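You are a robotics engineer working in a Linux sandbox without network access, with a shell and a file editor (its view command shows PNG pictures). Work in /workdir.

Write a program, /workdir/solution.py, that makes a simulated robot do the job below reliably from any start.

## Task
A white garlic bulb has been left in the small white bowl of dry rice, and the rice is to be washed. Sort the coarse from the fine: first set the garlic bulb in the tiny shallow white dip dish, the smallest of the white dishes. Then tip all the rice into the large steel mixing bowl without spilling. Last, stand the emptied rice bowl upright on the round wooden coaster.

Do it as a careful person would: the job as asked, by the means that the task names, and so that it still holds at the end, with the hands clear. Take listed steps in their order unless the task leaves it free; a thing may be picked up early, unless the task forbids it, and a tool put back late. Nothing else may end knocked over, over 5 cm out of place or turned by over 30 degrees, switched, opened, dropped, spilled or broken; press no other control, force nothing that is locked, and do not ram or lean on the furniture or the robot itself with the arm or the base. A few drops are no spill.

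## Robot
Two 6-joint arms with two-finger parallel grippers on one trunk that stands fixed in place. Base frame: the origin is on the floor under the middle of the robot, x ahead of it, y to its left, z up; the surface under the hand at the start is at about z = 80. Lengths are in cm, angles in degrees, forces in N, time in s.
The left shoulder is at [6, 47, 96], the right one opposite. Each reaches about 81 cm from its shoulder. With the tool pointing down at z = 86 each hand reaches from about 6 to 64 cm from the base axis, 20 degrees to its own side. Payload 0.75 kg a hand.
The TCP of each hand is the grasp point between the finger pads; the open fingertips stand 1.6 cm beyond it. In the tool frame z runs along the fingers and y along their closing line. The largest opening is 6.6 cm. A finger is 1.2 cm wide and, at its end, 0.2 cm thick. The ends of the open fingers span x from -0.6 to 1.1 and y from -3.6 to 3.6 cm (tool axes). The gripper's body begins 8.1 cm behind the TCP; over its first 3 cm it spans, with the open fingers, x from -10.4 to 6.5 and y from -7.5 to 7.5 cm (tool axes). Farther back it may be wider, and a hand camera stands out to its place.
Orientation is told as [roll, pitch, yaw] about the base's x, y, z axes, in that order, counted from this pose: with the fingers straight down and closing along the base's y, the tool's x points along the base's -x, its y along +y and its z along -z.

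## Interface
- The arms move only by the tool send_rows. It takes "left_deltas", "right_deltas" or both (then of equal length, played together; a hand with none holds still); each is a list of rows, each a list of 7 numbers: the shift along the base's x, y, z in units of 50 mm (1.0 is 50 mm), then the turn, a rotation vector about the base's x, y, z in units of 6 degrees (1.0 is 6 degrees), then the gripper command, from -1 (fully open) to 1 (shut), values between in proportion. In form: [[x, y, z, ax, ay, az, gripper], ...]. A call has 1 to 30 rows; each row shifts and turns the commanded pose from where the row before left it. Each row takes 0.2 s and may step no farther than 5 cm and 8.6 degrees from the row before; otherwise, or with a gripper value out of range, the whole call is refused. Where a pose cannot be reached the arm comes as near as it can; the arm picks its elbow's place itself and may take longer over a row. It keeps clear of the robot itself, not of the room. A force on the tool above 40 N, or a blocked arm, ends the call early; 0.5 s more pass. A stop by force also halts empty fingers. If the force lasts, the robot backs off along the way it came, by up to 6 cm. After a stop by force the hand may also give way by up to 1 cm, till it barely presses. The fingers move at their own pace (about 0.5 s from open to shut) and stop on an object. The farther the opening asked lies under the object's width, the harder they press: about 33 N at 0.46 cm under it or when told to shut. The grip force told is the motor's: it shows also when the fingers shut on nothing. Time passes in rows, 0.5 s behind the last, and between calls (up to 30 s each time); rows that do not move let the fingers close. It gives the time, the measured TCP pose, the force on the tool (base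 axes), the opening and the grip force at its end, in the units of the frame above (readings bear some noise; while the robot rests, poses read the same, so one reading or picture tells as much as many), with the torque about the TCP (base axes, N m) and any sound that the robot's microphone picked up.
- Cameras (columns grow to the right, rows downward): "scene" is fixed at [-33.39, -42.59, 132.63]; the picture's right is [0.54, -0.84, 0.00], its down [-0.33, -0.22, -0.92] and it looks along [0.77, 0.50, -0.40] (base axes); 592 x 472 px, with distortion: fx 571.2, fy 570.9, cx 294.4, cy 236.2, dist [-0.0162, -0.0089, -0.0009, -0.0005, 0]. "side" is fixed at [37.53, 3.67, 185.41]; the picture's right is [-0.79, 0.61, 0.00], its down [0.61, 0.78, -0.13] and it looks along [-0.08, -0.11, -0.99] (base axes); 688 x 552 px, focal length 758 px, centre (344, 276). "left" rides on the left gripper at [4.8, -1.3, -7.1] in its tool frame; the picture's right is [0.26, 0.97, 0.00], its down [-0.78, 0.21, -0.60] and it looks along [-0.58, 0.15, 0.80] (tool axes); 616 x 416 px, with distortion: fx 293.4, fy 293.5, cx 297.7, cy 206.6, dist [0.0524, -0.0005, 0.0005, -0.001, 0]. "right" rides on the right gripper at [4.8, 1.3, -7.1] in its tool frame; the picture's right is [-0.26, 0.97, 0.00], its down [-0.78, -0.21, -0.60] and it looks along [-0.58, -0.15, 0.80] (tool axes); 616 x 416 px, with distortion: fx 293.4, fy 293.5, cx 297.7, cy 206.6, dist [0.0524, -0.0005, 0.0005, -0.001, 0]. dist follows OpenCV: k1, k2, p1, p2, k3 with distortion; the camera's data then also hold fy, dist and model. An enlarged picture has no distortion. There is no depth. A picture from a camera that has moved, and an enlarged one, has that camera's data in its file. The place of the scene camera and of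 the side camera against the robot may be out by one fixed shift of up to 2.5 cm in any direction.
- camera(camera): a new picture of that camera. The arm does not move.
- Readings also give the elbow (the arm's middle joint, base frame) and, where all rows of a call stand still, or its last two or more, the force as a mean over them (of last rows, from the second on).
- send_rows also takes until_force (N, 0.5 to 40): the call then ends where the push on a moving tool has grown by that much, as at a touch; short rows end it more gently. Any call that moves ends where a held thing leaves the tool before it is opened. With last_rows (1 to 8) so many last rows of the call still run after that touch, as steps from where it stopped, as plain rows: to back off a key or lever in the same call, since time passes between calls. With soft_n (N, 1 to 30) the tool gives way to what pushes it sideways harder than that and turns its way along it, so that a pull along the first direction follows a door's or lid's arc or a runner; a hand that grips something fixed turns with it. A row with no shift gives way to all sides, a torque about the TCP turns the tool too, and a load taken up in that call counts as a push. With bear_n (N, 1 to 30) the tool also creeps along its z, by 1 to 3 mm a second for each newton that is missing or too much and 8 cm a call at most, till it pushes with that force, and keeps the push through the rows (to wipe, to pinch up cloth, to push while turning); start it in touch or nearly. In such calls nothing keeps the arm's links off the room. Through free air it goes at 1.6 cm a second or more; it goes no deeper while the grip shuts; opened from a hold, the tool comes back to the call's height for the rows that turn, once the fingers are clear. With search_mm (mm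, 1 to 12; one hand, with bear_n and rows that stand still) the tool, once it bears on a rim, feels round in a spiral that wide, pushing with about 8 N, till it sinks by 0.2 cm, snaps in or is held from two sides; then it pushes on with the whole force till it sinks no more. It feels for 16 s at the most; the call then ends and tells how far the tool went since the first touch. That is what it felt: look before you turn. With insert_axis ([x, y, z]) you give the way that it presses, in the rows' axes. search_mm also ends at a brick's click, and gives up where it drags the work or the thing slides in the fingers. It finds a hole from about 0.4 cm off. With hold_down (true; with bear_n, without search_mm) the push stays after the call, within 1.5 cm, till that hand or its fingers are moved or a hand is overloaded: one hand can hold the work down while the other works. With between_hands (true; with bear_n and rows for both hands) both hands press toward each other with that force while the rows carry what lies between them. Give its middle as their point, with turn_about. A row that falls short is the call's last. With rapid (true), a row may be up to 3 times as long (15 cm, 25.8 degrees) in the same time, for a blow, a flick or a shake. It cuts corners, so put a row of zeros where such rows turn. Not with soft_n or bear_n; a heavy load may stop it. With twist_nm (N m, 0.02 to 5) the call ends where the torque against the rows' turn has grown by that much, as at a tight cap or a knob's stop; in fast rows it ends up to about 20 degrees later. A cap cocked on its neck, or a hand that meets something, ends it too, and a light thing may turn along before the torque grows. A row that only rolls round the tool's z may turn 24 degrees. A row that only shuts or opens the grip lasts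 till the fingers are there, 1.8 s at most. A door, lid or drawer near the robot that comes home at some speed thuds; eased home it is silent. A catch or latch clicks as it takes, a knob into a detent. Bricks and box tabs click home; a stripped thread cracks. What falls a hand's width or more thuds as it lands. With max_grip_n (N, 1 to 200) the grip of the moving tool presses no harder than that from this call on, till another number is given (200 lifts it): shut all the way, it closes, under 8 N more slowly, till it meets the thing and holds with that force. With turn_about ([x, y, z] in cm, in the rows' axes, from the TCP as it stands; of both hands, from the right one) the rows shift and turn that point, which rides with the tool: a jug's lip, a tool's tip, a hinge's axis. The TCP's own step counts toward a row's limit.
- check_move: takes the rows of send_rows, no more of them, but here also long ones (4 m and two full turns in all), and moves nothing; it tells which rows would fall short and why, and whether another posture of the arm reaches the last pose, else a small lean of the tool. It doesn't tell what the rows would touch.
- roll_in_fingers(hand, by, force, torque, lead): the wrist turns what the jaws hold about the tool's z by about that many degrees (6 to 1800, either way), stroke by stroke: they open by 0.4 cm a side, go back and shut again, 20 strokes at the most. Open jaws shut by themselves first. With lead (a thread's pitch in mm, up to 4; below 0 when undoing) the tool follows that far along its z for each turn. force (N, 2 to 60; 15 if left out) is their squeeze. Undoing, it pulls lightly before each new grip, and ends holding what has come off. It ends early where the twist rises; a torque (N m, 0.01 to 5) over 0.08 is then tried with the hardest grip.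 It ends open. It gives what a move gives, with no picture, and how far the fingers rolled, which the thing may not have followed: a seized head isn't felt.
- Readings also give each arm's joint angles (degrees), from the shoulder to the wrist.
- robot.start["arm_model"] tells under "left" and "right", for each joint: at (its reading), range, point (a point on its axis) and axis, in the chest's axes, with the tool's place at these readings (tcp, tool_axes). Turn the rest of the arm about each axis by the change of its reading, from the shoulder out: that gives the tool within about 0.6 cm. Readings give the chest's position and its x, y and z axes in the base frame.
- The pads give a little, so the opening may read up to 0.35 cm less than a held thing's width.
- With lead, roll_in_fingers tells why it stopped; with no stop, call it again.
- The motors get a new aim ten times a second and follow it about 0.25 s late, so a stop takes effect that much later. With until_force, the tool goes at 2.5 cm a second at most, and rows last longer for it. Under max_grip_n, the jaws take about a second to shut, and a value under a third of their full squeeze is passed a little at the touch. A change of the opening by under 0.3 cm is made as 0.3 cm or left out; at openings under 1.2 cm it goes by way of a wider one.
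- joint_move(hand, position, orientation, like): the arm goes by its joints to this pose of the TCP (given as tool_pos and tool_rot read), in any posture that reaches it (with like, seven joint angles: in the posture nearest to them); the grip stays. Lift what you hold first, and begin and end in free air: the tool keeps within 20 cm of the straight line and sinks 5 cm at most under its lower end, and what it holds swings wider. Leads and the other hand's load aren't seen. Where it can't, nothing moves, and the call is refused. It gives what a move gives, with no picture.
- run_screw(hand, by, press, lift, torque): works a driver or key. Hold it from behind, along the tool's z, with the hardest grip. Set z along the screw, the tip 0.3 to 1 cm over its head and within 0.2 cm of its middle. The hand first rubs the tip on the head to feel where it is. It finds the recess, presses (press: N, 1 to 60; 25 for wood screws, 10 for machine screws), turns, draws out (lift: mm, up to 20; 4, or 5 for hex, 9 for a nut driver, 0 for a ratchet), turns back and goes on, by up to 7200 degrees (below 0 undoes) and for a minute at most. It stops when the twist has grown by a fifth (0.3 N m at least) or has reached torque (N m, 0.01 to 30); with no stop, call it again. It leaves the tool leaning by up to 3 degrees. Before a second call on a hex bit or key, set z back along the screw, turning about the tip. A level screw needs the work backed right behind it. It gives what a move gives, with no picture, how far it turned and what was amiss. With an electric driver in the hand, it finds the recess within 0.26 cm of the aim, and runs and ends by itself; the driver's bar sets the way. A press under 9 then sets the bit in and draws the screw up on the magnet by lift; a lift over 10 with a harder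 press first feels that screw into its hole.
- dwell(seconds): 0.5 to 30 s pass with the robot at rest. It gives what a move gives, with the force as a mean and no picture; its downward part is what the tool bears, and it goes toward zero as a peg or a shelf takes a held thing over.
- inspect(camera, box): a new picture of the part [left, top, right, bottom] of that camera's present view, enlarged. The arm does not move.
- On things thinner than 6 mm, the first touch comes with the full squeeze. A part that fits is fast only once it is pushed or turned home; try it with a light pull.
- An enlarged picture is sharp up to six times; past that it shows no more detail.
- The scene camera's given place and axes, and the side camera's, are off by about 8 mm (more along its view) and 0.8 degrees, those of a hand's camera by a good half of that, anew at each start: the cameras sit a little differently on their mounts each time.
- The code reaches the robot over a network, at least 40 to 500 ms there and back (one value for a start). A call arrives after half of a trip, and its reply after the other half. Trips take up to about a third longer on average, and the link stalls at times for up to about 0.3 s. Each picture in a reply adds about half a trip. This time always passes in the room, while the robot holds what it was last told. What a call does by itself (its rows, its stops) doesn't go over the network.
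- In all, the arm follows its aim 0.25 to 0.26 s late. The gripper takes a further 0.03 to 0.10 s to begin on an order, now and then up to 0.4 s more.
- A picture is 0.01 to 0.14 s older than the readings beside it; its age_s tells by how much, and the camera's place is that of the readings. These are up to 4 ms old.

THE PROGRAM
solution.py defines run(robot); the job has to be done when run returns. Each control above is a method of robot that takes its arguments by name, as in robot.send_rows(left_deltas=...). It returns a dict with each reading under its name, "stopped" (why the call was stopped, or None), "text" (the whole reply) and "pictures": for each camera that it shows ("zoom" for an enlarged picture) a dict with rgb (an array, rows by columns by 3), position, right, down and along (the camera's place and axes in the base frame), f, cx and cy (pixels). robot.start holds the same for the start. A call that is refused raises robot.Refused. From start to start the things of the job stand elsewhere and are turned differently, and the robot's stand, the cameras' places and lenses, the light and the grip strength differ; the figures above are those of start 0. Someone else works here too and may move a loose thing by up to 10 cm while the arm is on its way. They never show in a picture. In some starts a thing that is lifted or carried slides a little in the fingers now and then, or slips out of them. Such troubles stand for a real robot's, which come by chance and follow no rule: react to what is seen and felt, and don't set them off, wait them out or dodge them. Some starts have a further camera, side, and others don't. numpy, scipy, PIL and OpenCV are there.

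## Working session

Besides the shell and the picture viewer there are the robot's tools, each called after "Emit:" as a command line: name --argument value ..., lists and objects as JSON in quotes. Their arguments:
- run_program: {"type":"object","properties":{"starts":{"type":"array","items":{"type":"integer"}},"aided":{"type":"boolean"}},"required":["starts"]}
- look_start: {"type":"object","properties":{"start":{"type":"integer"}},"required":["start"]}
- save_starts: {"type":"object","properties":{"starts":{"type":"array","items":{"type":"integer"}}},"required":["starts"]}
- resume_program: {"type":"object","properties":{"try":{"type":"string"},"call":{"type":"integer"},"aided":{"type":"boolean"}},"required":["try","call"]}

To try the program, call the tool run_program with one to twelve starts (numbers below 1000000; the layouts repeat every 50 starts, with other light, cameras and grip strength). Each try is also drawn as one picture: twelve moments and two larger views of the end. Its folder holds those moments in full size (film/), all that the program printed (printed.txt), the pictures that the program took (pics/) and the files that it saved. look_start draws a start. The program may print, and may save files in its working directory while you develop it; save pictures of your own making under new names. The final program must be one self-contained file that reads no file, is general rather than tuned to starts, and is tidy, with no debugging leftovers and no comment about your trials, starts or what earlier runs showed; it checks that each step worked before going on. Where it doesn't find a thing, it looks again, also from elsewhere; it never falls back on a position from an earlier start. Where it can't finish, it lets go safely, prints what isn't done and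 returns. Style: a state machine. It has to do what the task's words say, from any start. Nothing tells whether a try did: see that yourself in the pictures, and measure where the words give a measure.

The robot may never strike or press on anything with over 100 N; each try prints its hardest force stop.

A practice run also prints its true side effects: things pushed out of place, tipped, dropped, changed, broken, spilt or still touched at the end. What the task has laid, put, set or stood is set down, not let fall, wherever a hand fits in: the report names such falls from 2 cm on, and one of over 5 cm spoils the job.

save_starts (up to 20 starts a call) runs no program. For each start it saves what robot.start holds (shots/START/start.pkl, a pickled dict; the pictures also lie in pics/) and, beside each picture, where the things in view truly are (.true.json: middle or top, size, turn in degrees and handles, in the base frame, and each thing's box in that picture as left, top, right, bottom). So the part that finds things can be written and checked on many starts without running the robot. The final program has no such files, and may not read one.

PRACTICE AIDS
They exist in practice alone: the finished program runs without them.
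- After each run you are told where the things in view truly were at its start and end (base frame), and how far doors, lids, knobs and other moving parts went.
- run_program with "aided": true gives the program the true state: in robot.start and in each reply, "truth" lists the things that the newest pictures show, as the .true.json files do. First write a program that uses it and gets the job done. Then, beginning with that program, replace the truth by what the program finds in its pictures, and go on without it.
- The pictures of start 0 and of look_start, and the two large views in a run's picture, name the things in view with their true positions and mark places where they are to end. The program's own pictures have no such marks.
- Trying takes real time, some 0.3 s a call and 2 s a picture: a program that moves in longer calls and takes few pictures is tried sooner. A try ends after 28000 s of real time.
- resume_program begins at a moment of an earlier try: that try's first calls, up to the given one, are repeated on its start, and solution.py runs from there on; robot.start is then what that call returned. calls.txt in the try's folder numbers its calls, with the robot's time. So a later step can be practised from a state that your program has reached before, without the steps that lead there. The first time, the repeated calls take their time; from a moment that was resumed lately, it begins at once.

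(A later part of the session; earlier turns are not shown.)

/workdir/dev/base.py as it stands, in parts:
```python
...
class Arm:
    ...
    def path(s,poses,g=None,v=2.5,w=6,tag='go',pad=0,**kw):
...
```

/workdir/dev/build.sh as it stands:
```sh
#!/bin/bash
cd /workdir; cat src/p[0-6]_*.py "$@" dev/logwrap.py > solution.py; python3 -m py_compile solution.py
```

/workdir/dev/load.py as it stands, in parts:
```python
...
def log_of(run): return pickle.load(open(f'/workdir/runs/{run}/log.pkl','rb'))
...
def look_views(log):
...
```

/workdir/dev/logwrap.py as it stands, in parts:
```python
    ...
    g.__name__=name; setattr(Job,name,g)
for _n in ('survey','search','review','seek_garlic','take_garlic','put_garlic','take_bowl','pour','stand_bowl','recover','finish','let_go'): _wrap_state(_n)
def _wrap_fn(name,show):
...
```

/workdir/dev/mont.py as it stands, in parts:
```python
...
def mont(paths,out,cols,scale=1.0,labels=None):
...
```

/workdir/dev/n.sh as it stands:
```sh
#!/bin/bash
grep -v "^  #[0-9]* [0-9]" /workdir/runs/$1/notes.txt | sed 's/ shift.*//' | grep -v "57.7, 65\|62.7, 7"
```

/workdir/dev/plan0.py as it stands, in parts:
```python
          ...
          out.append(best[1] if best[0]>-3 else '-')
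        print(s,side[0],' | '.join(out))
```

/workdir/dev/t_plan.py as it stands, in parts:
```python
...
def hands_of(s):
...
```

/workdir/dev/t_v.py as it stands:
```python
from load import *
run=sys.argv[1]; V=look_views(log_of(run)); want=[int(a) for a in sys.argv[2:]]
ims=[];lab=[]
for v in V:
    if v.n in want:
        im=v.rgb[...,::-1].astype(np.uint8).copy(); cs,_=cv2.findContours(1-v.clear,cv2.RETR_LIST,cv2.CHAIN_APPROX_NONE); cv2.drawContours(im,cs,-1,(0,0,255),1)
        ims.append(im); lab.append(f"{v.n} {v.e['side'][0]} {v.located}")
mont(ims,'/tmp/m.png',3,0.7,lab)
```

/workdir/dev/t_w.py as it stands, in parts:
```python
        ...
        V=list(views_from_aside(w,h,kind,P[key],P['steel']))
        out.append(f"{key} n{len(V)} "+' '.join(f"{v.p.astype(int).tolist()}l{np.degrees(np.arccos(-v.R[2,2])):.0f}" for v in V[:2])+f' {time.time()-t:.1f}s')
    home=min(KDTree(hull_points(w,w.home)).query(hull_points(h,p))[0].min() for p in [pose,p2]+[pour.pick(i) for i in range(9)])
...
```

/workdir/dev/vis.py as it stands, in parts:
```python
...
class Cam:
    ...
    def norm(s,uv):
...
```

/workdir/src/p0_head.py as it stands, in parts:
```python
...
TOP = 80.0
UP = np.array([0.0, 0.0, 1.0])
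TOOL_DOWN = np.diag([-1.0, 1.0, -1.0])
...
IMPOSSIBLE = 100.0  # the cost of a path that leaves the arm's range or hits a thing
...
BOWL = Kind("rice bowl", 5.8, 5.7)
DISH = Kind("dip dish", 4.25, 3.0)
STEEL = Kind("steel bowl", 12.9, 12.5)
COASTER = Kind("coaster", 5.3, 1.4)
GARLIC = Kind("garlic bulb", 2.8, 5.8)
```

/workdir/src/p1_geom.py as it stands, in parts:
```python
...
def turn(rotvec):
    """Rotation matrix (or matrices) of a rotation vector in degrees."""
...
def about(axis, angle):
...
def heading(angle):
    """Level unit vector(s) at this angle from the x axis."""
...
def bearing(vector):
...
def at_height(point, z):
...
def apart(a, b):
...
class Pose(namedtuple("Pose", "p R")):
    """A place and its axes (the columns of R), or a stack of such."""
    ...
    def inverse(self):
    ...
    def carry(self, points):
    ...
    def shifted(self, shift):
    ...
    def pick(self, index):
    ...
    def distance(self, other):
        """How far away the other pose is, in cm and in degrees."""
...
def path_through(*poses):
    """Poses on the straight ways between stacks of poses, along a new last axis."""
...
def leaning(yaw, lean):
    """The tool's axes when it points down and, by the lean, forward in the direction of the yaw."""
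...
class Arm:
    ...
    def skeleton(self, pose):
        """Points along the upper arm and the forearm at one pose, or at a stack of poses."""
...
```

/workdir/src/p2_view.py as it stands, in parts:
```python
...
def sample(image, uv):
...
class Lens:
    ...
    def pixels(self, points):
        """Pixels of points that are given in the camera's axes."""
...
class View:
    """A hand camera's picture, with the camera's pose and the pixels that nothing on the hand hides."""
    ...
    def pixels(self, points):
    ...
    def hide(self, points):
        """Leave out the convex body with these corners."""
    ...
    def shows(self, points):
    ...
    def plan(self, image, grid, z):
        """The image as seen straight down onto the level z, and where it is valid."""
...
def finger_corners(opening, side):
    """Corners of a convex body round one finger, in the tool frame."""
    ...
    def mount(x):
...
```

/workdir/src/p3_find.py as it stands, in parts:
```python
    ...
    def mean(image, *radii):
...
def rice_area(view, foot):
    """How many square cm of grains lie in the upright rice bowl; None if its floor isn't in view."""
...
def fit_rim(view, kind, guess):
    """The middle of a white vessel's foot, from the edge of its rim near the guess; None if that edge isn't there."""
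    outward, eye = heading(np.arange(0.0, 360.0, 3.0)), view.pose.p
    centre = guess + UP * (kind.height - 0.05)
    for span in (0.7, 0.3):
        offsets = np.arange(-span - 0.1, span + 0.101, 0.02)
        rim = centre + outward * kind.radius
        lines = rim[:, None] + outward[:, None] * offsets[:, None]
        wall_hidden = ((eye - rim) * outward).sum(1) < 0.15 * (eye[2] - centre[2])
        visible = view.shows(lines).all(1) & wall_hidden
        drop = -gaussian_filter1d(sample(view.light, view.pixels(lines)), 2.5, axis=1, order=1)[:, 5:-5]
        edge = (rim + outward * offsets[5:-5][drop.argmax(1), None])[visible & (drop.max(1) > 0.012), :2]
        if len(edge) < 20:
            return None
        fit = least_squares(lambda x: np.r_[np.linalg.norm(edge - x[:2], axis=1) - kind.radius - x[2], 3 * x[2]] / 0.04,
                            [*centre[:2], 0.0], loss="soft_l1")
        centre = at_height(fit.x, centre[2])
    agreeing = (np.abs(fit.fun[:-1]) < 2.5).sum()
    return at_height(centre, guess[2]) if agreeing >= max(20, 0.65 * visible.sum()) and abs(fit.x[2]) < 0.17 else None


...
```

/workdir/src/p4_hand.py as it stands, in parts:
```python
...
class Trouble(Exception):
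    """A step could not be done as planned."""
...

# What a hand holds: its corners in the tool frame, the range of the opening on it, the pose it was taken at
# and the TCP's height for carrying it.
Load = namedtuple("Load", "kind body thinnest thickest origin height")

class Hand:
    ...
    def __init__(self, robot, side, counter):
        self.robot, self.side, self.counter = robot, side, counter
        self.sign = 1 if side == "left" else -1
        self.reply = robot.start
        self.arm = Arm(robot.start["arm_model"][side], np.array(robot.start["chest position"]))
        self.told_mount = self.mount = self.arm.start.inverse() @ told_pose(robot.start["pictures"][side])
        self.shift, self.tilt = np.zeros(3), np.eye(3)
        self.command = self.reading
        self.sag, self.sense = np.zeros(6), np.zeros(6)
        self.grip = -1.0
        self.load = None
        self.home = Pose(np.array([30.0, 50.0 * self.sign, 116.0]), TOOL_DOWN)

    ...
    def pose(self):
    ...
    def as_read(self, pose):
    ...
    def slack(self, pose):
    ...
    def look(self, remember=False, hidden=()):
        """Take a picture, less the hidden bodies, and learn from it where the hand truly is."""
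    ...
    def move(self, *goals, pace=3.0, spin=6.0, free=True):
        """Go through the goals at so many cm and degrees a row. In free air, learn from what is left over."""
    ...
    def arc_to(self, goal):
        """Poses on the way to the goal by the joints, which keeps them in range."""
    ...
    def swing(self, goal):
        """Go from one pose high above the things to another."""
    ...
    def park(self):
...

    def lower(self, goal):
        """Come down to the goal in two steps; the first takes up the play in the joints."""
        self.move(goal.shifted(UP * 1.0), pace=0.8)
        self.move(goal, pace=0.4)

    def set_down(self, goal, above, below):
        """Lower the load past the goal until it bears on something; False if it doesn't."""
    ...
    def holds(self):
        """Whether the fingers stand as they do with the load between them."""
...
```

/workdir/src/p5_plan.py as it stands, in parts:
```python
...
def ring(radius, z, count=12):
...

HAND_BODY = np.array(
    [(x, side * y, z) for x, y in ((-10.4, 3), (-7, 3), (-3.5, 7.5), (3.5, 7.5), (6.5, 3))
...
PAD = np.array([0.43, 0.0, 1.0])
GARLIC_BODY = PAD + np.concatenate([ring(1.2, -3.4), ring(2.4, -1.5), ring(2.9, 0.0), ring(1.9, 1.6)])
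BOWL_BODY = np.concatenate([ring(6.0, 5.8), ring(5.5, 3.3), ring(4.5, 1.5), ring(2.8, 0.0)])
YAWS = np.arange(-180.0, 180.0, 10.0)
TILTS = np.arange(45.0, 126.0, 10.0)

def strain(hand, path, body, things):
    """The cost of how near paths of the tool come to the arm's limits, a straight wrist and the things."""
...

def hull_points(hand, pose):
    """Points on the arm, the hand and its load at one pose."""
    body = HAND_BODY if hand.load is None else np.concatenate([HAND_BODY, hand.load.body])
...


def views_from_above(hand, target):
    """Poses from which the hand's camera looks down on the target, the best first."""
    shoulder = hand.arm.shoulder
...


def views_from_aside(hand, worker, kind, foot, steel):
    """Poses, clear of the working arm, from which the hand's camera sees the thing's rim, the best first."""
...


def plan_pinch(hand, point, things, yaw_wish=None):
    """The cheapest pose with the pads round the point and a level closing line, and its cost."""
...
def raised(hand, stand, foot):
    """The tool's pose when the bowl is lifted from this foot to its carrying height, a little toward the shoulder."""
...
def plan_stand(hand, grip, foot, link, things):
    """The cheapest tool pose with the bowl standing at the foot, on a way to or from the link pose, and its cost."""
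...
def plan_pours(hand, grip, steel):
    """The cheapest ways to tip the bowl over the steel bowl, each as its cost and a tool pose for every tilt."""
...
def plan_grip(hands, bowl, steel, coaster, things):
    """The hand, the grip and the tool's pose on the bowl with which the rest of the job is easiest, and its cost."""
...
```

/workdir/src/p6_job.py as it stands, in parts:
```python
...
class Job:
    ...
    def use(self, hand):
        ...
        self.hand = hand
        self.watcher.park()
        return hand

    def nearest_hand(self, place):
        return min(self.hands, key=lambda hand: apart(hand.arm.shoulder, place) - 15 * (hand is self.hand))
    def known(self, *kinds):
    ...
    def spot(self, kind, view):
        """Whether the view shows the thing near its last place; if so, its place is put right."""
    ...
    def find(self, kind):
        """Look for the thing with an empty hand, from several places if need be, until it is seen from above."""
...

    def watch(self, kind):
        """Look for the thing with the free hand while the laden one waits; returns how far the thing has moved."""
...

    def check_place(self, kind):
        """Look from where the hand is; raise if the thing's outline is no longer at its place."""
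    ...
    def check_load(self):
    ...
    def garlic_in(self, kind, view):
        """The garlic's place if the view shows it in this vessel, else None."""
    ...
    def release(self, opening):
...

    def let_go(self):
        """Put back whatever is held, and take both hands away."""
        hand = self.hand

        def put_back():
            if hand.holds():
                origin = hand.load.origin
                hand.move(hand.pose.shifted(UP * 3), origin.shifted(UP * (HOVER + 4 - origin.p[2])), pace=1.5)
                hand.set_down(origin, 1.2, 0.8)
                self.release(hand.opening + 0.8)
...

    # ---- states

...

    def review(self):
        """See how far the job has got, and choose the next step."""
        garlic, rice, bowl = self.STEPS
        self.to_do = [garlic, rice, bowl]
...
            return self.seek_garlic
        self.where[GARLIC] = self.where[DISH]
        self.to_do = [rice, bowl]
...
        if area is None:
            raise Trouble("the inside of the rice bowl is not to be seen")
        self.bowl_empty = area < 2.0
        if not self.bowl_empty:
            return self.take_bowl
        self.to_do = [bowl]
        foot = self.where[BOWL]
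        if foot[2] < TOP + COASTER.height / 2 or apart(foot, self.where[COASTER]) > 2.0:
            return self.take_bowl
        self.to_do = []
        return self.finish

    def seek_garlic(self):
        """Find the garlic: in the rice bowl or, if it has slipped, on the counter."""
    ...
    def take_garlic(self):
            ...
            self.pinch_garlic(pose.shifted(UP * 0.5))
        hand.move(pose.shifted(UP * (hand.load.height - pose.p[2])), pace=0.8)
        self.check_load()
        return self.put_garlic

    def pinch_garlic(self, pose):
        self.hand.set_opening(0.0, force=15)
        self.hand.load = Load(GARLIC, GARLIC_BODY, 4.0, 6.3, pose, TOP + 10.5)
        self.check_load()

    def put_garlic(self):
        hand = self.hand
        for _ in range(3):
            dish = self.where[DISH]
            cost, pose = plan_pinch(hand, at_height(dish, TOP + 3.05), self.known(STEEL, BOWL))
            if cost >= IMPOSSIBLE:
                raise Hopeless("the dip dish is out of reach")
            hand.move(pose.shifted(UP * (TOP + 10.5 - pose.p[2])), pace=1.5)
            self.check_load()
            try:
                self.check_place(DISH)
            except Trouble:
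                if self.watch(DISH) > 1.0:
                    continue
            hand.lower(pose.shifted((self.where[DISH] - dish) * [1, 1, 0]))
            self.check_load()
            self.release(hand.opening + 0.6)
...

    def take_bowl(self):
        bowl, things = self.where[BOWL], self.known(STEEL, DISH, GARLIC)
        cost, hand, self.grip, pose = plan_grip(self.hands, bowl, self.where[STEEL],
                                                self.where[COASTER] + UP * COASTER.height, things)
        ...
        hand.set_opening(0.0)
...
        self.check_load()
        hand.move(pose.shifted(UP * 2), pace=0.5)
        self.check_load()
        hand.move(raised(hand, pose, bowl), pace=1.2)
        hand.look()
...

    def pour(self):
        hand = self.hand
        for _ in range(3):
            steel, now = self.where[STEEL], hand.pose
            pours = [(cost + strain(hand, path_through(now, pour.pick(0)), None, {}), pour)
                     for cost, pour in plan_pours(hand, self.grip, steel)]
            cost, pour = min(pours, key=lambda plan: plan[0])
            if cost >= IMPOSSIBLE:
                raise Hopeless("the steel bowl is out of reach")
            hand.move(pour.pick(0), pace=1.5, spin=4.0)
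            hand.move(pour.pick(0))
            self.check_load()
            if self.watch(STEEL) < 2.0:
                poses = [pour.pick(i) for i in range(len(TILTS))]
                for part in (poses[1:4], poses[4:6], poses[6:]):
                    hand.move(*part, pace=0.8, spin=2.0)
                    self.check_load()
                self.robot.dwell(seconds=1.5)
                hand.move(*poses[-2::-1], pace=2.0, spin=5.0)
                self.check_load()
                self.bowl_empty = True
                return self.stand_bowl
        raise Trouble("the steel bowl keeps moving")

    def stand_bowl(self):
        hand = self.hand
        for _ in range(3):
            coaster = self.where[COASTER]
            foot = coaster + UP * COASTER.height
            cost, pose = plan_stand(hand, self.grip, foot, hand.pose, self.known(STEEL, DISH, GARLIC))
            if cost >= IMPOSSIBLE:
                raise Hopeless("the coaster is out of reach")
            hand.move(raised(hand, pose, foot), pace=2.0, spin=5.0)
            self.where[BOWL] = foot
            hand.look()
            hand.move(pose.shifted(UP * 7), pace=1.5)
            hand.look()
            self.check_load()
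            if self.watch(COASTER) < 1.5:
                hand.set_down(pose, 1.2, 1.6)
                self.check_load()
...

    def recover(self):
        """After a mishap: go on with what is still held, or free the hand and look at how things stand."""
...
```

```bash
cd /workdir && python3 dev/t_v.py 014_start10 73 76 79 82 && cp /tmp/m.png /tmp/m1.png && python3 dev/t_v.py 014_start6 49 51 && cp /tmp/m.png /tmp/m2.png; python3 - <<'E'
import cv2,numpy as np
a=cv2.imread('/tmp/m1.png');b=cv2.imread('/tmp/m2.png'); w=max(a.shape[1],b.shape[1])
pad=lambda x:np.pad(x,((0,0),(0,w-x.shape[1]),(0,0)))
cv2.imwrite('/tmp/m.png',np.vstack([pad(a),pad(b)]))
E
sed -n '/STATE pour/,/STATE recover/p' runs/014_start9/notes.txt | cut -c1-170; python3 - <<'E'
import sys; sys.path.insert(0,'/workdir/dev')
from t_fric import *
np.set_printoptions(precision=1,suppress=True,linewidth=160)
log=log_of('014_start9'); k=0
for n,e,r in log:
    if n in('send_rows','camera','dwell'):
        k+=1
        if k in (66,67,68): print(k,n,r.get('right_joint angles'),r.get('right_elbow'),r['text'][:300] if k==68 else '')
        if k==68: print(np.array(e['right_deltas'])[:6]*[5,5,5,6,6,6,1])
print(log[0][2]['arm_model']['right']['range'])
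E
```

```text
STATE pour
  #57 119.30 r 30 [32.27, 22.4, 103.0] [59.1, -55.6, 28.1] F [-14.4, -26.5, -2.7] w 0.46 33.60 
       truth b[34.6, 23.6, 97.7] t46 f89.9
  #58 120.10 r 1 [32.26, 22.41, 103.01] [59.1, -55.6, 28.1] F [-14.2, -22.9, -2.6] w 0.47 33.50 
  #59 121.90 r 6 [32.88, 22.07, 104.37] [58.7, -56.1, 28.5] F [-0.4, 0.6, -9.5] w 0.47 32.80 
       truth b[35.3, 23.2, 99.1] t46 f91.2
  #60 126.70 l 21 [40.74, 41.91, 116.57] [2.2, -3.1, -96.9] F [-12.8, 3.0, -11.6] w 6.60 0.00 
       truth b[35.3, 23.3, 99.5] t46 f91.7
  #61 look l True tool [ 40.94  41.83 117.24] shift [ 0.2  -0.08  0.67] tilt [-4.16  1.56  0.76]
  #62 131.80 l 21 [29.65, 50.08, 115.91] [4.9, -3.3, -1.4] F [10.9, 0.0, 9.4] w 6.60 0.10 
       truth b[35.3, 23.2, 99.8] t46 f92.0
     sight steel bowl [43.4 20.6 80. ]
  #63 136.50 r 20 [36.03, 18.92, 106.48] [95.3, -39.0, 1.4] F [-1.0, 0.0, 4.2] w 0.47 33.10 
       truth b[36.1, 22.0, 101.0] t75 f92.4
  #64 140.00 r 15 [39.04, 16.53, 106.68] [109.3, -23.4, -6.0] F [2.4, 5.0, 3.1] w 0.47 32.80 
       truth b[37.7, 20.7, 101.9] t95 f93.5
  #65 144.80 r 21 [43.03, 13.23, 111.24] [127.4, 1.6, -9.5] F [-13.6, -18.0, 3.1] w 0.45 33.10 
       truth b[40.2, 18.9, 108.5] t125 f100.2
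  #67 152.10 r 23 [32.68, 21.79, 104.55] [57.8, -55.0, 29.9] F [-15.0, -25.7, -2.6] w 0.45 33.30 
       truth b[35.0, 23.0, 99.2] t45 f91.4
STATE stand_bowl
  #68 153.20 r 20 [33.63, 19.42, 102.31] [50.3, -54.7, 36.7] F [-14.2, -20.6, -2.9] w 0.45 33.00 stopped in row 3 (right hand): the force on the tool passed its limit at 
       truth b[36.2, 20.3, 97.1] t41 f89.5
EXC Trouble('the right arm fell short: stopped in row 3 (right hand): the force on the tool passed its limit at 40 N (the readings are from after the stop); the commanded
STATE recover
66 dwell [52.7, 54.1, 0.0, 54.7, 156.1, 61.6, -59.1] [22.9, -24.89, 108.8] 
67 send_rows [61.1, 50.5, 0.0, 39.3, 58.1, 35.9, -32.5] [19.0, -23.4, 110.49] 
68 send_rows [59.2, 46.4, 0.0, 48.7, 59.7, 36.4, -39.2] [19.2, -24.8, 112.39] time_s: 153.2
left_tool_pos: [29.53, 50.12, 115.86]
left_tool_rot: [4.9, -3.4, -1.4]
left_ft_force: [-0.2, 2.1, -0.8]
left_ft_torque: [-0.11, 0.04, -0.05]
left_width: 6.6
left_finger_force: 0.2
left_joint angles: [-3.7, -22.6, 0.0, 93.6, -4.8, 105.2, -6.3]
left_elbow: [0.01, 46.6, 126.0]
right_tool_
[[ 0.7 -2.4  1.8 -0.5 -3.1  0.3  1. ]
 [ 0.6 -1.9 -0.3 -1.8 -2.4  0.4  1. ]
 [ 0.6 -1.9 -0.3 -1.8 -2.4  0.4  1. ]
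 [ 0.7 -1.9 -0.3 -1.8 -2.4  0.5  1. ]
 [ 0.6 -1.9 -0.3 -1.8 -2.4  0.4  1. ]
 [ 0.7 -1.9 -0.3 -1.8 -2.4  0.4  1. ]]
[[-175.0, 175.0], [-104.0, 70.0], [0.0, 0.0], [2.0, 178.0], [-175.0, 175.0], [-105.0, 126.0], [-175.0, 175.0]]
```

View /tmp/m.png

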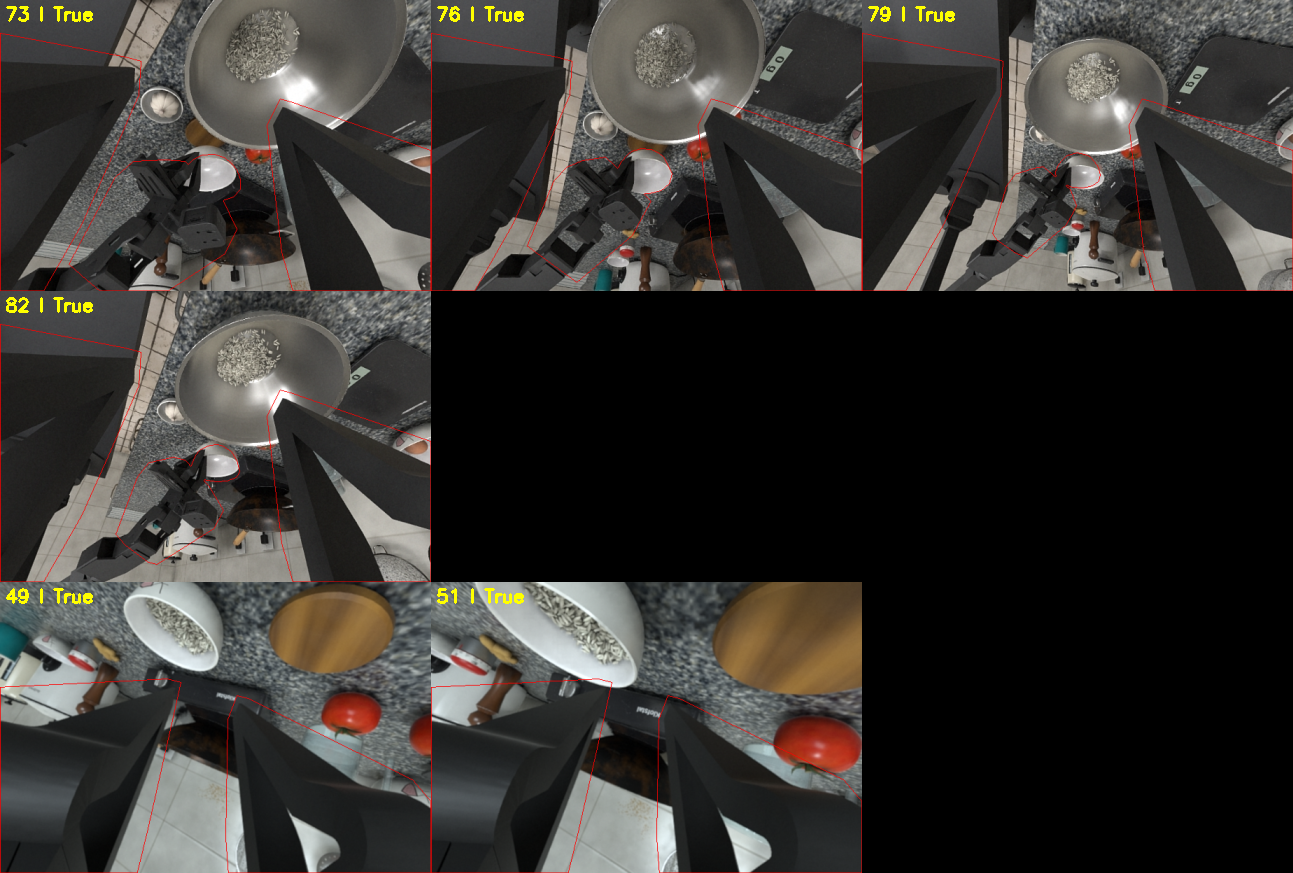

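```bash
cd /workdir && cat > /tmp/d.py <<'E'
import sys; sys.path.insert(0,'/workdir/dev')
from load import *
def dbg(view,kind,guess):
    outward, eye = heading(np.arange(0.0, 360.0, 3.0)), view.pose.p
    centre = guess + UP * (kind.height - 0.05)
    im=cv2.resize(view.rgb[...,::-1].astype(np.uint8),None,fx=2,fy=2)
    for span in (0.7, 0.3):
        offsets = np.arange(-span - 0.1, span + 0.101, 0.02)
        rim = centre + outward * kind.radius
        lines = rim[:, None] + outward[:, None] * offsets[:, None]
        wall_hidden = ((eye - rim) * outward).sum(1) < 0.15 * (eye[2] - centre[2])
        visible = view.shows(lines).all(1) & wall_hidden
        drop = -gaussian_filter1d(sample(view.light, view.pixels(lines)), 2.5, axis=1, order=1)[:, 5:-5]
        e3=(rim + outward * offsets[5:-5][drop.argmax(1), None]); ok=visible & (drop.max(1) > 0.012)
        edge = e3[ok, :2]
        if span==0.7:
            for u in view.pixels(rim): cv2.circle(im,(int(2*u[0]),int(2*u[1])),1,(255,0,0),-1)
            for u in view.pixels(e3[ok]): cv2.circle(im,(int(2*u[0]),int(2*u[1])),2,(0,0,255),-1)
        if len(edge)<5: print('few'); break
        fit = least_squares(lambda x: np.r_[np.linalg.norm(edge - x[:2], axis=1) - kind.radius - x[2], 3 * x[2]] / 0.04,[*centre[:2], 0.0], loss="soft_l1")
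        centre = at_height(fit.x, centre[2])
        print(span,'vis',visible.sum(),'edge',len(edge),'agree',(np.abs(fit.fun[:-1]) < 2.5).sum(),fit.x.round(2),'eye',eye.round(1))
    return im[:330,100:900]
V=look_views(log_of('014_start6')); ims=[]
for v in V:
    if v.e['side']=='left' and 89<v.e['tool'][0][2]<92 and v.n>40 and len(ims)<4: print(v.n); ims.append(dbg(v,BOWL,np.array([45.1,-16.9,80])))
mont(ims,'/tmp/m.png',2,1,['']*4)
E
python3 /tmp/d.py; dev/n.sh 014_start6 | grep "sight rice" | head -4
```

```text
51
0.7 vis 54 edge 54 agree 40 [ 44.86 -17.42  -0.11] eye [34.2 -4.9 92.1]
0.3 vis 55 edge 55 agree 50 [ 44.89 -17.51  -0.18] eye [34.2 -4.9 92.1]
66
0.7 vis 55 edge 55 agree 48 [ 44.86 -17.44  -0.12] eye [34.2 -4.7 92. ]
0.3 vis 54 edge 54 agree 50 [ 44.88 -17.5   -0.17] eye [34.2 -4.7 92. ]
81
0.7 vis 54 edge 54 agree 43 [ 44.87 -17.44  -0.11] eye [34.3 -4.9 92.1]
0.3 vis 54 edge 54 agree 50 [ 44.9  -17.51  -0.18] eye [34.3 -4.9 92.1]
96
0.7 vis 51 edge 51 agree 43 [ 44.88 -17.44  -0.12] eye [34.1 -4.4 91.9]
0.3 vis 53 edge 53 agree 51 [ 44.87 -17.5   -0.17] eye [34.1 -4.4 91.9]
     sight rice bowl [ 44.78 -17.56  80.  ]
     sight rice bowl [ 44.81 -17.59  80.  ]
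     sight rice bowl [ 44.81 -17.59  80.  ]
     sight rice bowl [ 44.8  -17.58  80.  ]
```

View /tmp/m.png

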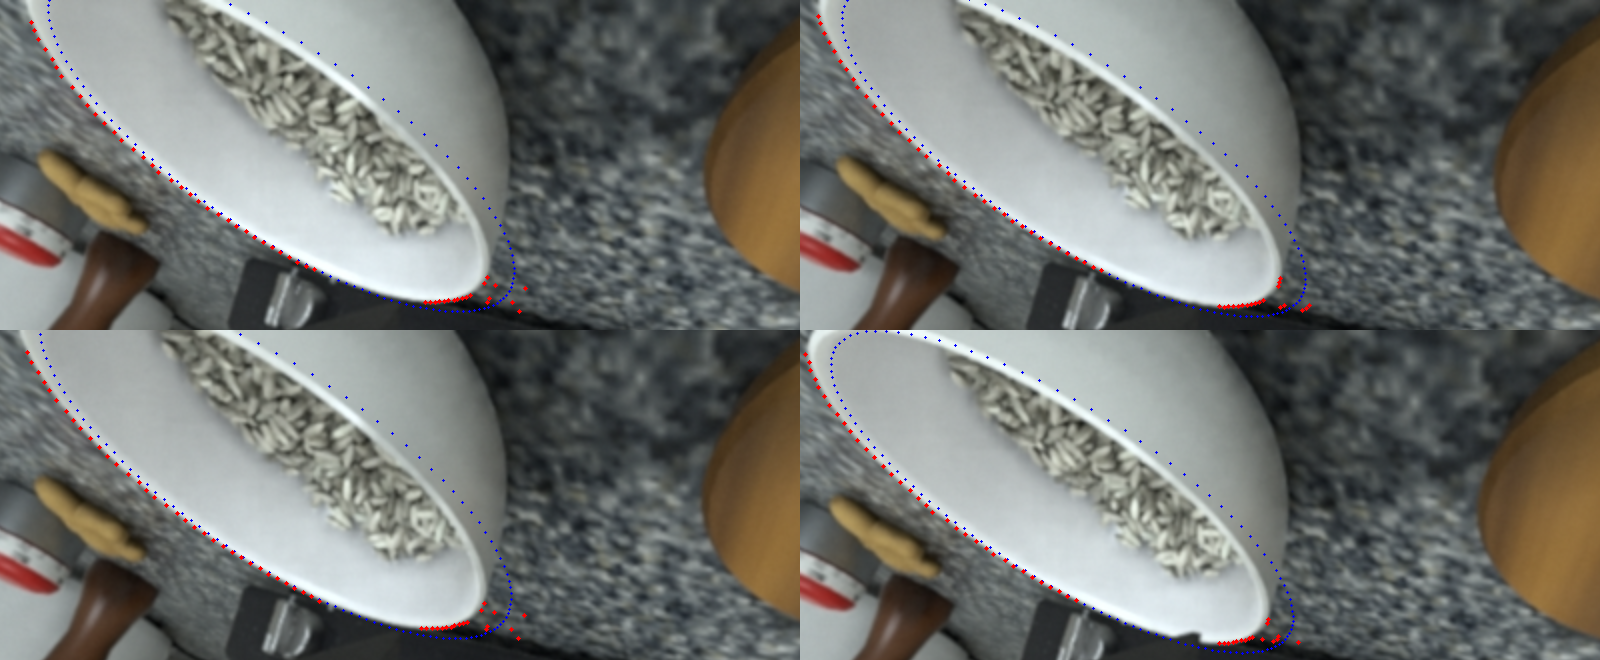

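```bash
cd /workdir && python3 - <<'E'
def sub(path, old, new):
    s=open(path).read(); assert s.count(old)==1,(path,old); open(path,'w').write(s.replace(old,new))
sub('src/p3_find.py','''    agreeing = (np.abs(fit.fun[:-1]) < 2.5).sum()
    return at_height(centre, guess[2]) if agreeing >= max(20, 0.65 * visible.sum()) and abs(fit.x[2]) < 0.17 else None
''','''    round_edge = (np.abs(fit.fun[:-1]) < 2.5).sum() >= max(20, 0.65 * visible.sum())
    right_size = abs(fit.x[2]) < 0.1 + 0.25 * kind.radius / (eye[2] - centre[2])
    return at_height(centre, guess[2]) if round_edge and right_size else None
''')
s=open('src/p5_plan.py').read()
a=s.index('def hull_points'); b=s.index('def views_from_above')
s=s[:a]+'''def hull_points(hand, poses):
    """Points on the arm, the hand and its load at each of these poses."""
    body = [*HAND_BODY, PAD, *(hand.load.body if hand.load else ())]
    return np.concatenate([part for pose in poses
                           for part in (hand.arm.skeleton(hand.as_read(pose)), pose.carry(body))])


'''+s[b:]
a=s.index('def views_from_aside'); b=s.index('def plan_pinch')
s=s[:a]+'''def views_from_aside(hand, steel, busy):
    """Poses, clear of the other arm's busy points, from which the hand's camera sees the steel bowl, the best first."""
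    places = lattice([24, 32, 40], hand.sign * np.arange(-12, 56, 6), [106, 112, 118])
    way = steel + UP * STEEL.height - places
    level = np.hypot(way[:, 0], way[:, 1])
    lean = np.maximum(np.degrees(np.arctan2(level, -way[:, 2])) - 35, 0)
    poses = Pose(places, leaning(bearing(way) - bearing(TOOL_DOWN @ hand.mount.R[:, 2]), lean))
    eyes, arm = (poses @ hand.mount).p[:, None, None], KDTree(busy)
    sight_lines = eyes + (steel + ring(STEEL.radius, STEEL.height)[:, None] - eyes) * np.linspace(0.2, 1, 20)[:, None]
    hidden = (arm.query(sight_lines)[0].min(-1) < 3.5).mean(-1)
    cost = 0.08 * np.linalg.norm(way, axis=1) + 0.1 * lean + 0.15 * np.maximum(20 - level, 0) + 8 * hidden
    tried = []
    for i in np.argsort(cost):
        pose = poses.pick(i)
        fresh = len(tried) < 4 and all(np.linalg.norm(pose.p - place) > 10 for place in tried)
        if fresh and hand.slack(pose) > 1 and arm.query(hull_points(hand, hand.arc_to(pose)))[0].min() > 13:
            tried.append(pose.p)
            yield pose


def plan_peek(hand, view, kind, foot, above, things):
    """A pose beside the given one at which the camera of this view sees the thing past the fingers and the load."""
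    shifts = lattice(np.arange(-12, 3, 1.5), np.arange(-12, 13, 1.5), [0])
    outline = foot + ring(kind.radius + 1, kind.height, 24) - shifts[:, None]
    shown = view.shows((view.pose @ (above @ hand.mount).inverse()).carry(outline)).mean(-1)
    poses = Pose(above.p + shifts, np.broadcast_to(above.R, (len(shifts), 3, 3)))
    cost = strain(hand, path_through(above, poses), np.concatenate([HAND_BODY, hand.load.body]), things)
    return poses.pick(np.argmin(cost + 0.3 * np.linalg.norm(shifts, axis=1) - 12 * np.minimum(shown, 0.8)))


'''+s[b:]
s=s.replace('''HAND_BODY = np.array(''','''def lattice(*axes):
    return np.stack(np.meshgrid(*axes), -1).reshape(-1, len(axes)).astype(float)


HAND_BODY = np.array(''',1)
s=s.replace('TILTS = np.arange(45.0, 126.0, 10.0)','TILTS = np.arange(55.0, 126.0, 10.0)')
open('src/p5_plan.py','w').write(s)

s=open('src/p6_job.py').read()
a=s.index('    def watch(self'); b=s.index('    def check_place')
s=s[:a]+'''    def peek(self, kind, pose, things):
        """Look past the load for the thing that it is to be set on at this pose; False if the thing isn't seen."""
        hand = self.hand
        view = hand.look()
        for height in (7, 15):
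            hand.move(plan_peek(hand, view, kind, self.where[kind], pose.shifted(UP * height), things), pace=1.5)
            view = hand.look()
            self.check_load()
            if self.spot(kind, view):
                return True
        print(f"The {kind.name} is not to be seen past the {hand.load.kind.name}.")
        return False

    def watch_steel(self, path):
        """Find the steel bowl with the free hand's camera, from a place that is clear of the laden hand's path."""
        worker, watcher = self.hand, self.watcher
        hidden = [worker.pose.carry(body) for body in (HAND_BODY, worker.load.body)]
        for pose in views_from_aside(watcher, self.where[STEEL], hull_points(worker, path)):
            watcher.swing(pose)
            if self.spot(STEEL, watcher.look(hidden=hidden)):
                return True
        print("The steel bowl is not to be seen from aside.")
        return False

'''+s[b:]
a=s.index('    def let_go(self)'); b=s.index('    # ---- states')
s=s[:a]+'''    def let_go(self):
        """Put back whatever is held, and take both hands away."""
        for step in (self.watcher.park, self.put_back, self.hand.park):
            try:
                step()
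            except (Trouble, self.robot.Refused) as trouble:
                print(f"let_go: {trouble}")

'''+s[b:]
a=s.index('    def put_garlic'); b=s.index('    def take_bowl')
s=s[:a]+'''    def put_garlic(self):
        hand, dish, things = self.hand, self.where[DISH], self.known(STEEL, BOWL)
        cost, pose = plan_pinch(hand, at_height(dish, TOP + 3.05), things)
        if cost >= IMPOSSIBLE or not self.peek(DISH, pose, things):
            return self.put_back
        if apart(dish, self.where[DISH]) > 1.5:
            return self.put_garlic
        pose = pose.shifted(self.where[DISH] - dish)
        hand.move(pose.shifted(UP * 4), pace=1.0)
        hand.look()
        hand.lower(pose)
        self.check_load()
        self.release(hand.opening + 0.6)
        return self.review

'''+s[b:]
a=s.index('    def pour(self)'); b=s.index('    def recover')
s=s[:a]+'''    def pour(self):
        hand, steel = self.hand, self.where[STEEL]
        pours = [(cost + strain(hand, path_through(hand.pose, pour.pick(0)), None, {}), pour)
                 for cost, pour in plan_pours(hand, self.grip, steel)]
        cost, pour = min(pours, key=lambda plan: plan[0])
        if cost >= IMPOSSIBLE:
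            return self.put_back
        poses = [pour.pick(i) for i in range(len(TILTS))]
        hand.move(poses[0].shifted(UP * 1.0), pace=1.5, spin=4.0)
        hand.move(poses[0])
        self.check_load()
        seen = self.watch_steel(poses)
        if seen and apart(steel, self.where[STEEL]) < 2.0:
            for part in (poses[1:5], poses[5:]):
                hand.move(*part, pace=0.8, spin=2.0)
                self.check_load()
            self.robot.dwell(seconds=1.5)
            hand.move(*poses[-2::-1], pace=2.0, spin=5.0)
            self.bowl_empty, self.to_do = True, self.STEPS[2:]
        self.watcher.park()
        self.check_load()
        return self.stand_bowl if self.bowl_empty else self.pour if seen else self.put_back

    def stand_bowl(self):
        hand, coaster, things = self.hand, self.where[COASTER], self.known(STEEL, DISH, GARLIC)
        foot = coaster + UP * COASTER.height
        cost, pose = plan_stand(hand, self.grip, foot, hand.pose, things)
        if cost >= IMPOSSIBLE:
            return self.put_back
        hand.move(raised(hand, pose, foot), pace=2.0, spin=5.0)
        if not self.peek(COASTER, pose, things):
            return self.put_back
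        if apart(coaster, self.where[COASTER]) > 1.5:
            return self.stand_bowl
        pose = pose.shifted(self.where[COASTER] - coaster)
        hand.move(pose.shifted(UP * 5), pace=1.0)
        hand.look()
        self.where[BOWL] = foot
        if not hand.set_down(pose, 1.2, 1.6):
            raise Trouble("the rice bowl finds no footing")
        self.check_load()
        self.release(self.RIM_OPENING)
        return self.review

    def put_back(self):
        """Return the load to where it was taken, so that a free hand can look round."""
        hand = self.hand
        if hand.holds():
            load = hand.load
            hand.rise()
            hand.move(load.origin.shifted(UP * (load.height - load.origin.p[2])), pace=1.5, spin=4.0)
            if load.kind is GARLIC:
                hand.lower(load.origin.shifted(UP * 0.5))
            else:
                hand.set_down(load.origin, 1.2, 1.6)
            self.where[load.kind] = load.foot
            self.release(hand.opening + 0.8 if load.kind is GARLIC else self.RIM_OPENING)
        return self.review

'''+s[b:]
s=s.replace('''        if hand.holds():
            pose = hand.pose
            hand.move(pose.shifted(UP * max(0.0, hand.load.height - pose.p[2])), pace=0.8)
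''','''        self.watcher.park()
        if hand.holds():
            hand.rise()
''')
s=s.replace('Load(GARLIC, GARLIC_BODY, 4.0, 6.3, pose, TOP + 10.5)','Load(GARLIC, GARLIC_BODY, 4.0, 6.3, self.where[GARLIC], pose, TOP + 11)')
s=s.replace('''        hand.load = Load(BOWL, self.grip.inverse().carry(BOWL_BODY), 0.08, 1.2, pose, raised(hand, pose, bowl).p[2])
''','''        lifted = raised(hand, pose, bowl)
        hand.load = Load(BOWL, self.grip.inverse().carry(BOWL_BODY), 0.08, 1.2, bowl, pose, lifted.p[2])
''')
s=s.replace('hand.move(raised(hand, pose, bowl), pace=1.2)','hand.move(lifted, pace=1.2)')
s=s.replace('''        hand.move(pose.shifted(UP * (hand.load.height - pose.p[2])), pace=0.8)
        self.check_load()
        return self.put_garlic''','''        hand.rise()
        self.check_load()
        return self.put_garlic''')
s=s.replace('''        bowl, things = self.where[BOWL], self.known(STEEL, DISH, GARLIC)
        cost, hand, self.grip''','''        bowl, things = self.where[BOWL], self.known(STEEL, DISH, GARLIC)
        cost, hand, self.grip''')
a=s.index('    def review'); b=s.index('    def seek_garlic')
s=s[:a]+'''    def review(self):
        """See how far the job has got, and choose the next step."""
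        self.to_do = self.STEPS
        if self.garlic_in(DISH, self.find(DISH)) is None:
            return self.seek_garlic
        self.where[GARLIC], self.to_do = self.where[DISH], self.STEPS[1:]
        area = rice_area(self.find(BOWL), self.where[BOWL])
        if area is None:
            raise Trouble("the inside of the rice bowl is not to be seen")
        self.bowl_empty = area < 2.0
        if self.bowl_empty:
            self.to_do = self.STEPS[2:]
            foot = self.where[BOWL]
            if foot[2] > TOP + COASTER.height / 2 and apart(foot, self.where[COASTER]) < 1.5:
                self.to_do = ()
                return self.finish
        return self.take_bowl

'''+s[b:]
open('src/p6_job.py','w').write(s)
sub('src/p4_hand.py','''# What a hand holds: its corners in the tool frame, the range of the opening on it, the pose it was taken at
# and the TCP's height for carrying it.
Load = namedtuple("Load", "kind body thinnest thickest origin height")''','''# What a hand holds: its corners in the tool frame, the range of the opening on it, where it stood,
# the tool's pose there and the TCP's height for carrying it.
Load = namedtuple("Load", "kind body thinnest thickest foot origin height")''')
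sub('src/p4_hand.py','''    def lower(self''','''    def rise(self):
        """Lift the load straight up to the height for carrying it."""
        pose = self.pose
        if pose.p[2] < self.load.height - 0.5:
            self.move(pose.shifted(UP * (self.load.height - pose.p[2])), pace=0.8)

    def lower(self''')
sub('dev/logwrap.py',"'recover','finish','let_go')","'recover','finish','let_go','put_back')")
E
cat > dev/t_pk.py <<'E'
from t_plan import *
def put(hand,pose):
    hand.reply=dict(hand.reply); hand.reply[hand.side+'_tool_pos']=pose.p; hand.reply[hand.side+'_tool_rot']=Rotation.from_matrix(pose.R@TOOL_DOWN).as_euler('xyz',degrees=True)
def fake(h,pose,w):
    put(h,pose); h.reply[h.side+'_width']=w
    v=View(h.robot.start['pictures'][h.side],pose@h.mount)
    for side in (1,-1): v.hide(pose.carry(finger_corners(w,side)))
    v.hide(pose.carry(h.load.body)); return v
for s in map(int,sys.argv[1:]):
    H=hands_of(s); P=places(s); t=time.time()
    things={STEEL:P['steel'],DISH:P['dish'],GARLIC:P['dish']}
    c,h,G,pose=plan_grip(H,P['bowl'],P['steel'],P['coaster']+UP*1.4,things)
    w=H[h is H[0]]; put(w,w.home); h.load=Load(BOWL,G.inverse().carry(BOWL_BODY),0,1,None,pose,100)
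    pour=plan_pours(h,G,P['steel'])[0][1]; c2,p2=plan_stand(h,G,P['coaster']+UP*1.4,pour.pick(0),things)
    V=list(views_from_aside(w,P['steel'],hull_points(h,[pour.pick(i) for i in range(len(TILTS))])))
    out=[f"n{len(V)} "+' '.join(f"{v.p.astype(int).tolist()}l{np.degrees(np.arccos(-v.R[2,2])):.0f}" for v in V[:1])]
    for ht in (7,15):
        pk=plan_peek(h,fake(h,p2,0.4),COASTER,P['coaster'],p2.shifted(UP*ht),things); v=fake(h,pk,0.4)
        out.append(f"{(pk.p-p2.p).round(1)} {v.shows(P['coaster']+ring(5.3,1.4,24)).mean():.2f}")
    h=H[0]; h.load=Load(GARLIC,GARLIC_BODY,0,1,None,pose,100); th={STEEL:P['steel'],BOWL:P['bowl']}
    _,p3=plan_pinch(h,P['dish']+UP*3.05,th)
    pk=plan_peek(h,fake(h,p3,5.3),DISH,P['dish'],p3.shifted(UP*7),th); v=fake(h,pk,5.3)
    out.append(f"dish {(pk.p-p3.p).round(1)} {v.shows(P['dish']+ring(4.25,3,24)).mean():.2f}")
    print(s,h.side[0],f'c{c:.1f} lean{np.degrees(np.arcsin(G.R[1,2])):.0f}',*out)
E
python3 dev/t_pk.py 0 1 3 4 6 9 10 17 20 26 29 32 38 45 46
```

```text
0 r c1.3 lean-25 n4 [40, 36, 118]l10 [ 1.5 -9.   7. ] 0.75 [ -4.5 -10.5  15. ] 1.00 dish [-1.5  0.   7. ] 0.42
1 r c1.9 lean-25 n4 [24, 36, 118]l9 [ 0.  -7.5  7. ] 0.50 [  0. -12.  15.] 1.00 dish [-1.5  0.   7. ] 0.42
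3 r c1.3 lean-25 n4 [32, 30, 118]l9 [ 1.5 -9.   7. ] 0.54 [  0. -12.  15.] 1.00 dish [-3.  -1.5  7. ] 0.46
4 r c2.2 lean-45 n4 [40, 36, 118]l2 [  1.5 -12.    7. ] 0.67 [ -3. -12.  15.] 0.33 dish [-1.5  0.   7. ] 0.46
6 r c3.2 lean-45 n4 [40, -12, 112]l27 [ 0.  -1.5  7. ] 0.00 [ 0.  0. 15.] 0.00 dish [-1.5  0.   7. ] 0.46
9 r c3.9 lean-45 n4 [40, 42, 118]l5 [  1.5 -12.    7. ] 0.75 [ -4.5 -12.   15. ] 0.38 dish [-1.5  0.   7. ] 0.42
10 r c1.4 lean-25 n4 [40, 36, 118]l10 [  1.5 -10.5   7. ] 0.75 [ -3. -12.  15.] 1.00 dish [-3.  -1.5  7. ] 0.50
17 r c1.7 lean35 n4 [24, -6, 118]l14 [ 1.5 12.   7. ] 0.88 [-1.5 12.  15. ] 0.62 dish [-3.  -1.5  7. ] 0.46
20 r c1.8 lean-25 n4 [40, 36, 118]l8 [ 1.5 -4.5  7. ] 0.42 [  1.5 -12.   15. ] 0.88 dish [-3. -3.  7.] 0.46
26 r c5.8 lean45 n4 [40, 42, 118]l0 [-10.5   9.    7. ] 0.83 [-12.   10.5  15. ] 0.62 dish [-1.5  0.   7. ] 0.46
29 r c2.4 lean-45 n4 [40, 42, 112]l13 [  0. -12.   7.] 0.71 [ -4.5 -12.   15. ] 0.38 dish [-3.  -1.5  7. ] 0.46
32 r c2.5 lean45 n4 [32, 42, 118]l6 [-3.   1.5  7. ] 0.17 [-12.   9.  15.] 0.54 dish [-1.5  0.   7. ] 0.46
38 r c1.5 lean-25 n4 [40, 36, 118]l8 [ 1.5 -9.   7. ] 0.54 [ -1.5 -12.   15. ] 1.00 dish [-1.5  0.   7. ] 0.50
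45 r c1.3 lean25 n4 [24, 6, 106]l31 [-1.5  9.   7. ] 0.79 [-7.5  7.5 15. ] 0.88 dish [-3. -3.  7.] 0.50
46 r c1.3 lean25 n4 [32, -12, 118]l21 [1.5 7.5 7. ] 0.62 [-6.  9. 15.] 0.88 dish [-3.  0.  7.] 0.42
```

```bash
cd /workdir && python3 - <<'E'
s=open('src/p5_plan.py').read()
a=s.index('def plan_peek'); b=s.index('def plan_pinch')
s=s[:a]+'''def plan_peek(hand, view, kind, foot, above, things):
    """A pose near the given one at which the camera of this view sees the thing past the fingers and the load."""
    x, y, yaw, lean = lattice(np.arange(-10, 3, 2), np.arange(-10, 11, 2), [-30, 0, 30], [0, 15, 30]).T
    if hand.load.kind is GARLIC:
        lean *= 0
    upright = np.cross(above.R[:, 2], -UP)
    axes = about("z", yaw) @ turn(np.outer(lean, upright / max(np.linalg.norm(upright), 0.5))) @ above.R
    poses = Pose(above.p + np.c_[x, y, 0.05 * lean], axes)
    cameras = poses @ hand.mount
    outline = (foot + ring(kind.radius + 1, kind.height, 24) - cameras.p[:, None]) @ cameras.R
    shown = view.shows(view.pose.carry(outline)).mean(-1)
    cost = strain(hand, path_through(above, poses), np.concatenate([HAND_BODY, hand.load.body]), things)
    cost += 0.3 * np.hypot(x, y) + 0.03 * (np.abs(yaw) + lean) - 12 * np.minimum(shown, 0.8)
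    return poses.pick(cost.argmin())


'''+s[b:]
open('src/p5_plan.py','w').write(s)
s=open('dev/t_pk.py').read()
s=s.replace('''f"{(pk.p-p2.p).round(1)} ''','''f"{(pk.p-p2.p).round(1)} r{pk.distance(p2)[1]:.0f} ''').replace("    h=H[0]; h.load","    side=h.side; h=H[0]; h.load").replace("print(s,h.side[0]","print(s,side[0]")
open('dev/t_pk.py','w').write(s)
E
python3 dev/t_pk.py 0 1 3 4 6 9 10 17 20 26 29 32 38 45 46
```

```text
0 r c1.3 lean-25 n4 [40, 36, 118]l10 [ 2. -8.  7.] r0 0.67 [  0.  -10.   15.8] r14 1.00 dish [-2.  0.  7.] 0.42
1 r c1.9 lean-25 n4 [24, 36, 118]l9 [  2. -10.   7.] r30 0.67 [-4. -8. 15.] r30 1.00 dish [-2.  0.  7.] 0.38
3 r c1.3 lean-25 n4 [32, 30, 118]l9 [ 2. -6.  7.] r30 0.71 [-4. -8. 15.] r30 0.96 dish [-2. -2.  7.] 0.50
4 r c2.2 lean-45 n4 [40, 36, 118]l2 [ 2.  -8.   7.8] r33 0.79 [  2.  -10.   16.5] r42 1.00 dish [-2.  0.  7.] 0.42
6 l c3.2 lean-45 n4 [40, -12, 112]l27 [ -4. -10.   7.] r30 0.83 [-10.   -8.   15.8] r33 0.75 dish [-2.  0.  7.] 0.50
9 r c3.9 lean-45 n4 [40, 42, 118]l5 [  2.  -10.    7.8] r33 1.00 [ 2.  -8.  16.5] r42 0.92 dish [-2.  0.  7.] 0.38
10 r c1.4 lean-25 n4 [40, 36, 118]l10 [ 2. -6.  7.] r30 0.62 [-6. -6. 15.] r30 1.00 dish [-2. -2.  7.] 0.50
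17 l c1.7 lean35 n4 [24, -6, 118]l14 [ 2. 10.  7.] r0 0.79 [ 2.  10.  15.8] r15 0.83 dish [-2. -2.  7.] 0.50
20 r c1.8 lean-25 n4 [40, 36, 118]l8 [ 2. -8.  7.] r30 0.71 [-2. -8. 15.] r30 0.92 dish [-4. -2.  7.] 0.54
26 r c5.8 lean45 n4 [40, 42, 118]l0 [-8.   8.   7.8] r33 1.00 [-10.    6.   15.8] r33 0.75 dish [-2.  0.  7.] 0.46
29 r c2.4 lean-45 n4 [40, 42, 112]l13 [  2.  -10.    7.8] r33 1.00 [ 2.  -8.  16.5] r42 0.92 dish [-2. -2.  7.] 0.50
32 r c2.5 lean45 n4 [32, 42, 118]l6 [-8.   2.   7.8] r33 0.58 [-8.  10.  16.5] r30 0.83 dish [-2.  0.  7.] 0.50
38 r c1.5 lean-25 n4 [40, 36, 118]l8 [ 2. -6.  7.] r30 0.71 [-4. -8. 15.] r30 0.92 dish [-2.  0.  7.] 0.46
45 l c1.3 lean25 n4 [24, 6, 106]l31 [-2.  6.  7.] r30 0.71 [-8.  8. 15.] r0 1.00 dish [-4. -2.  7.] 0.50
46 l c1.3 lean25 n4 [32, -12, 118]l21 [2. 6. 7.] r0 0.54 [ 0.  10.  15.8] r14 0.88 dish [-2.  0.  7.] 0.50
```

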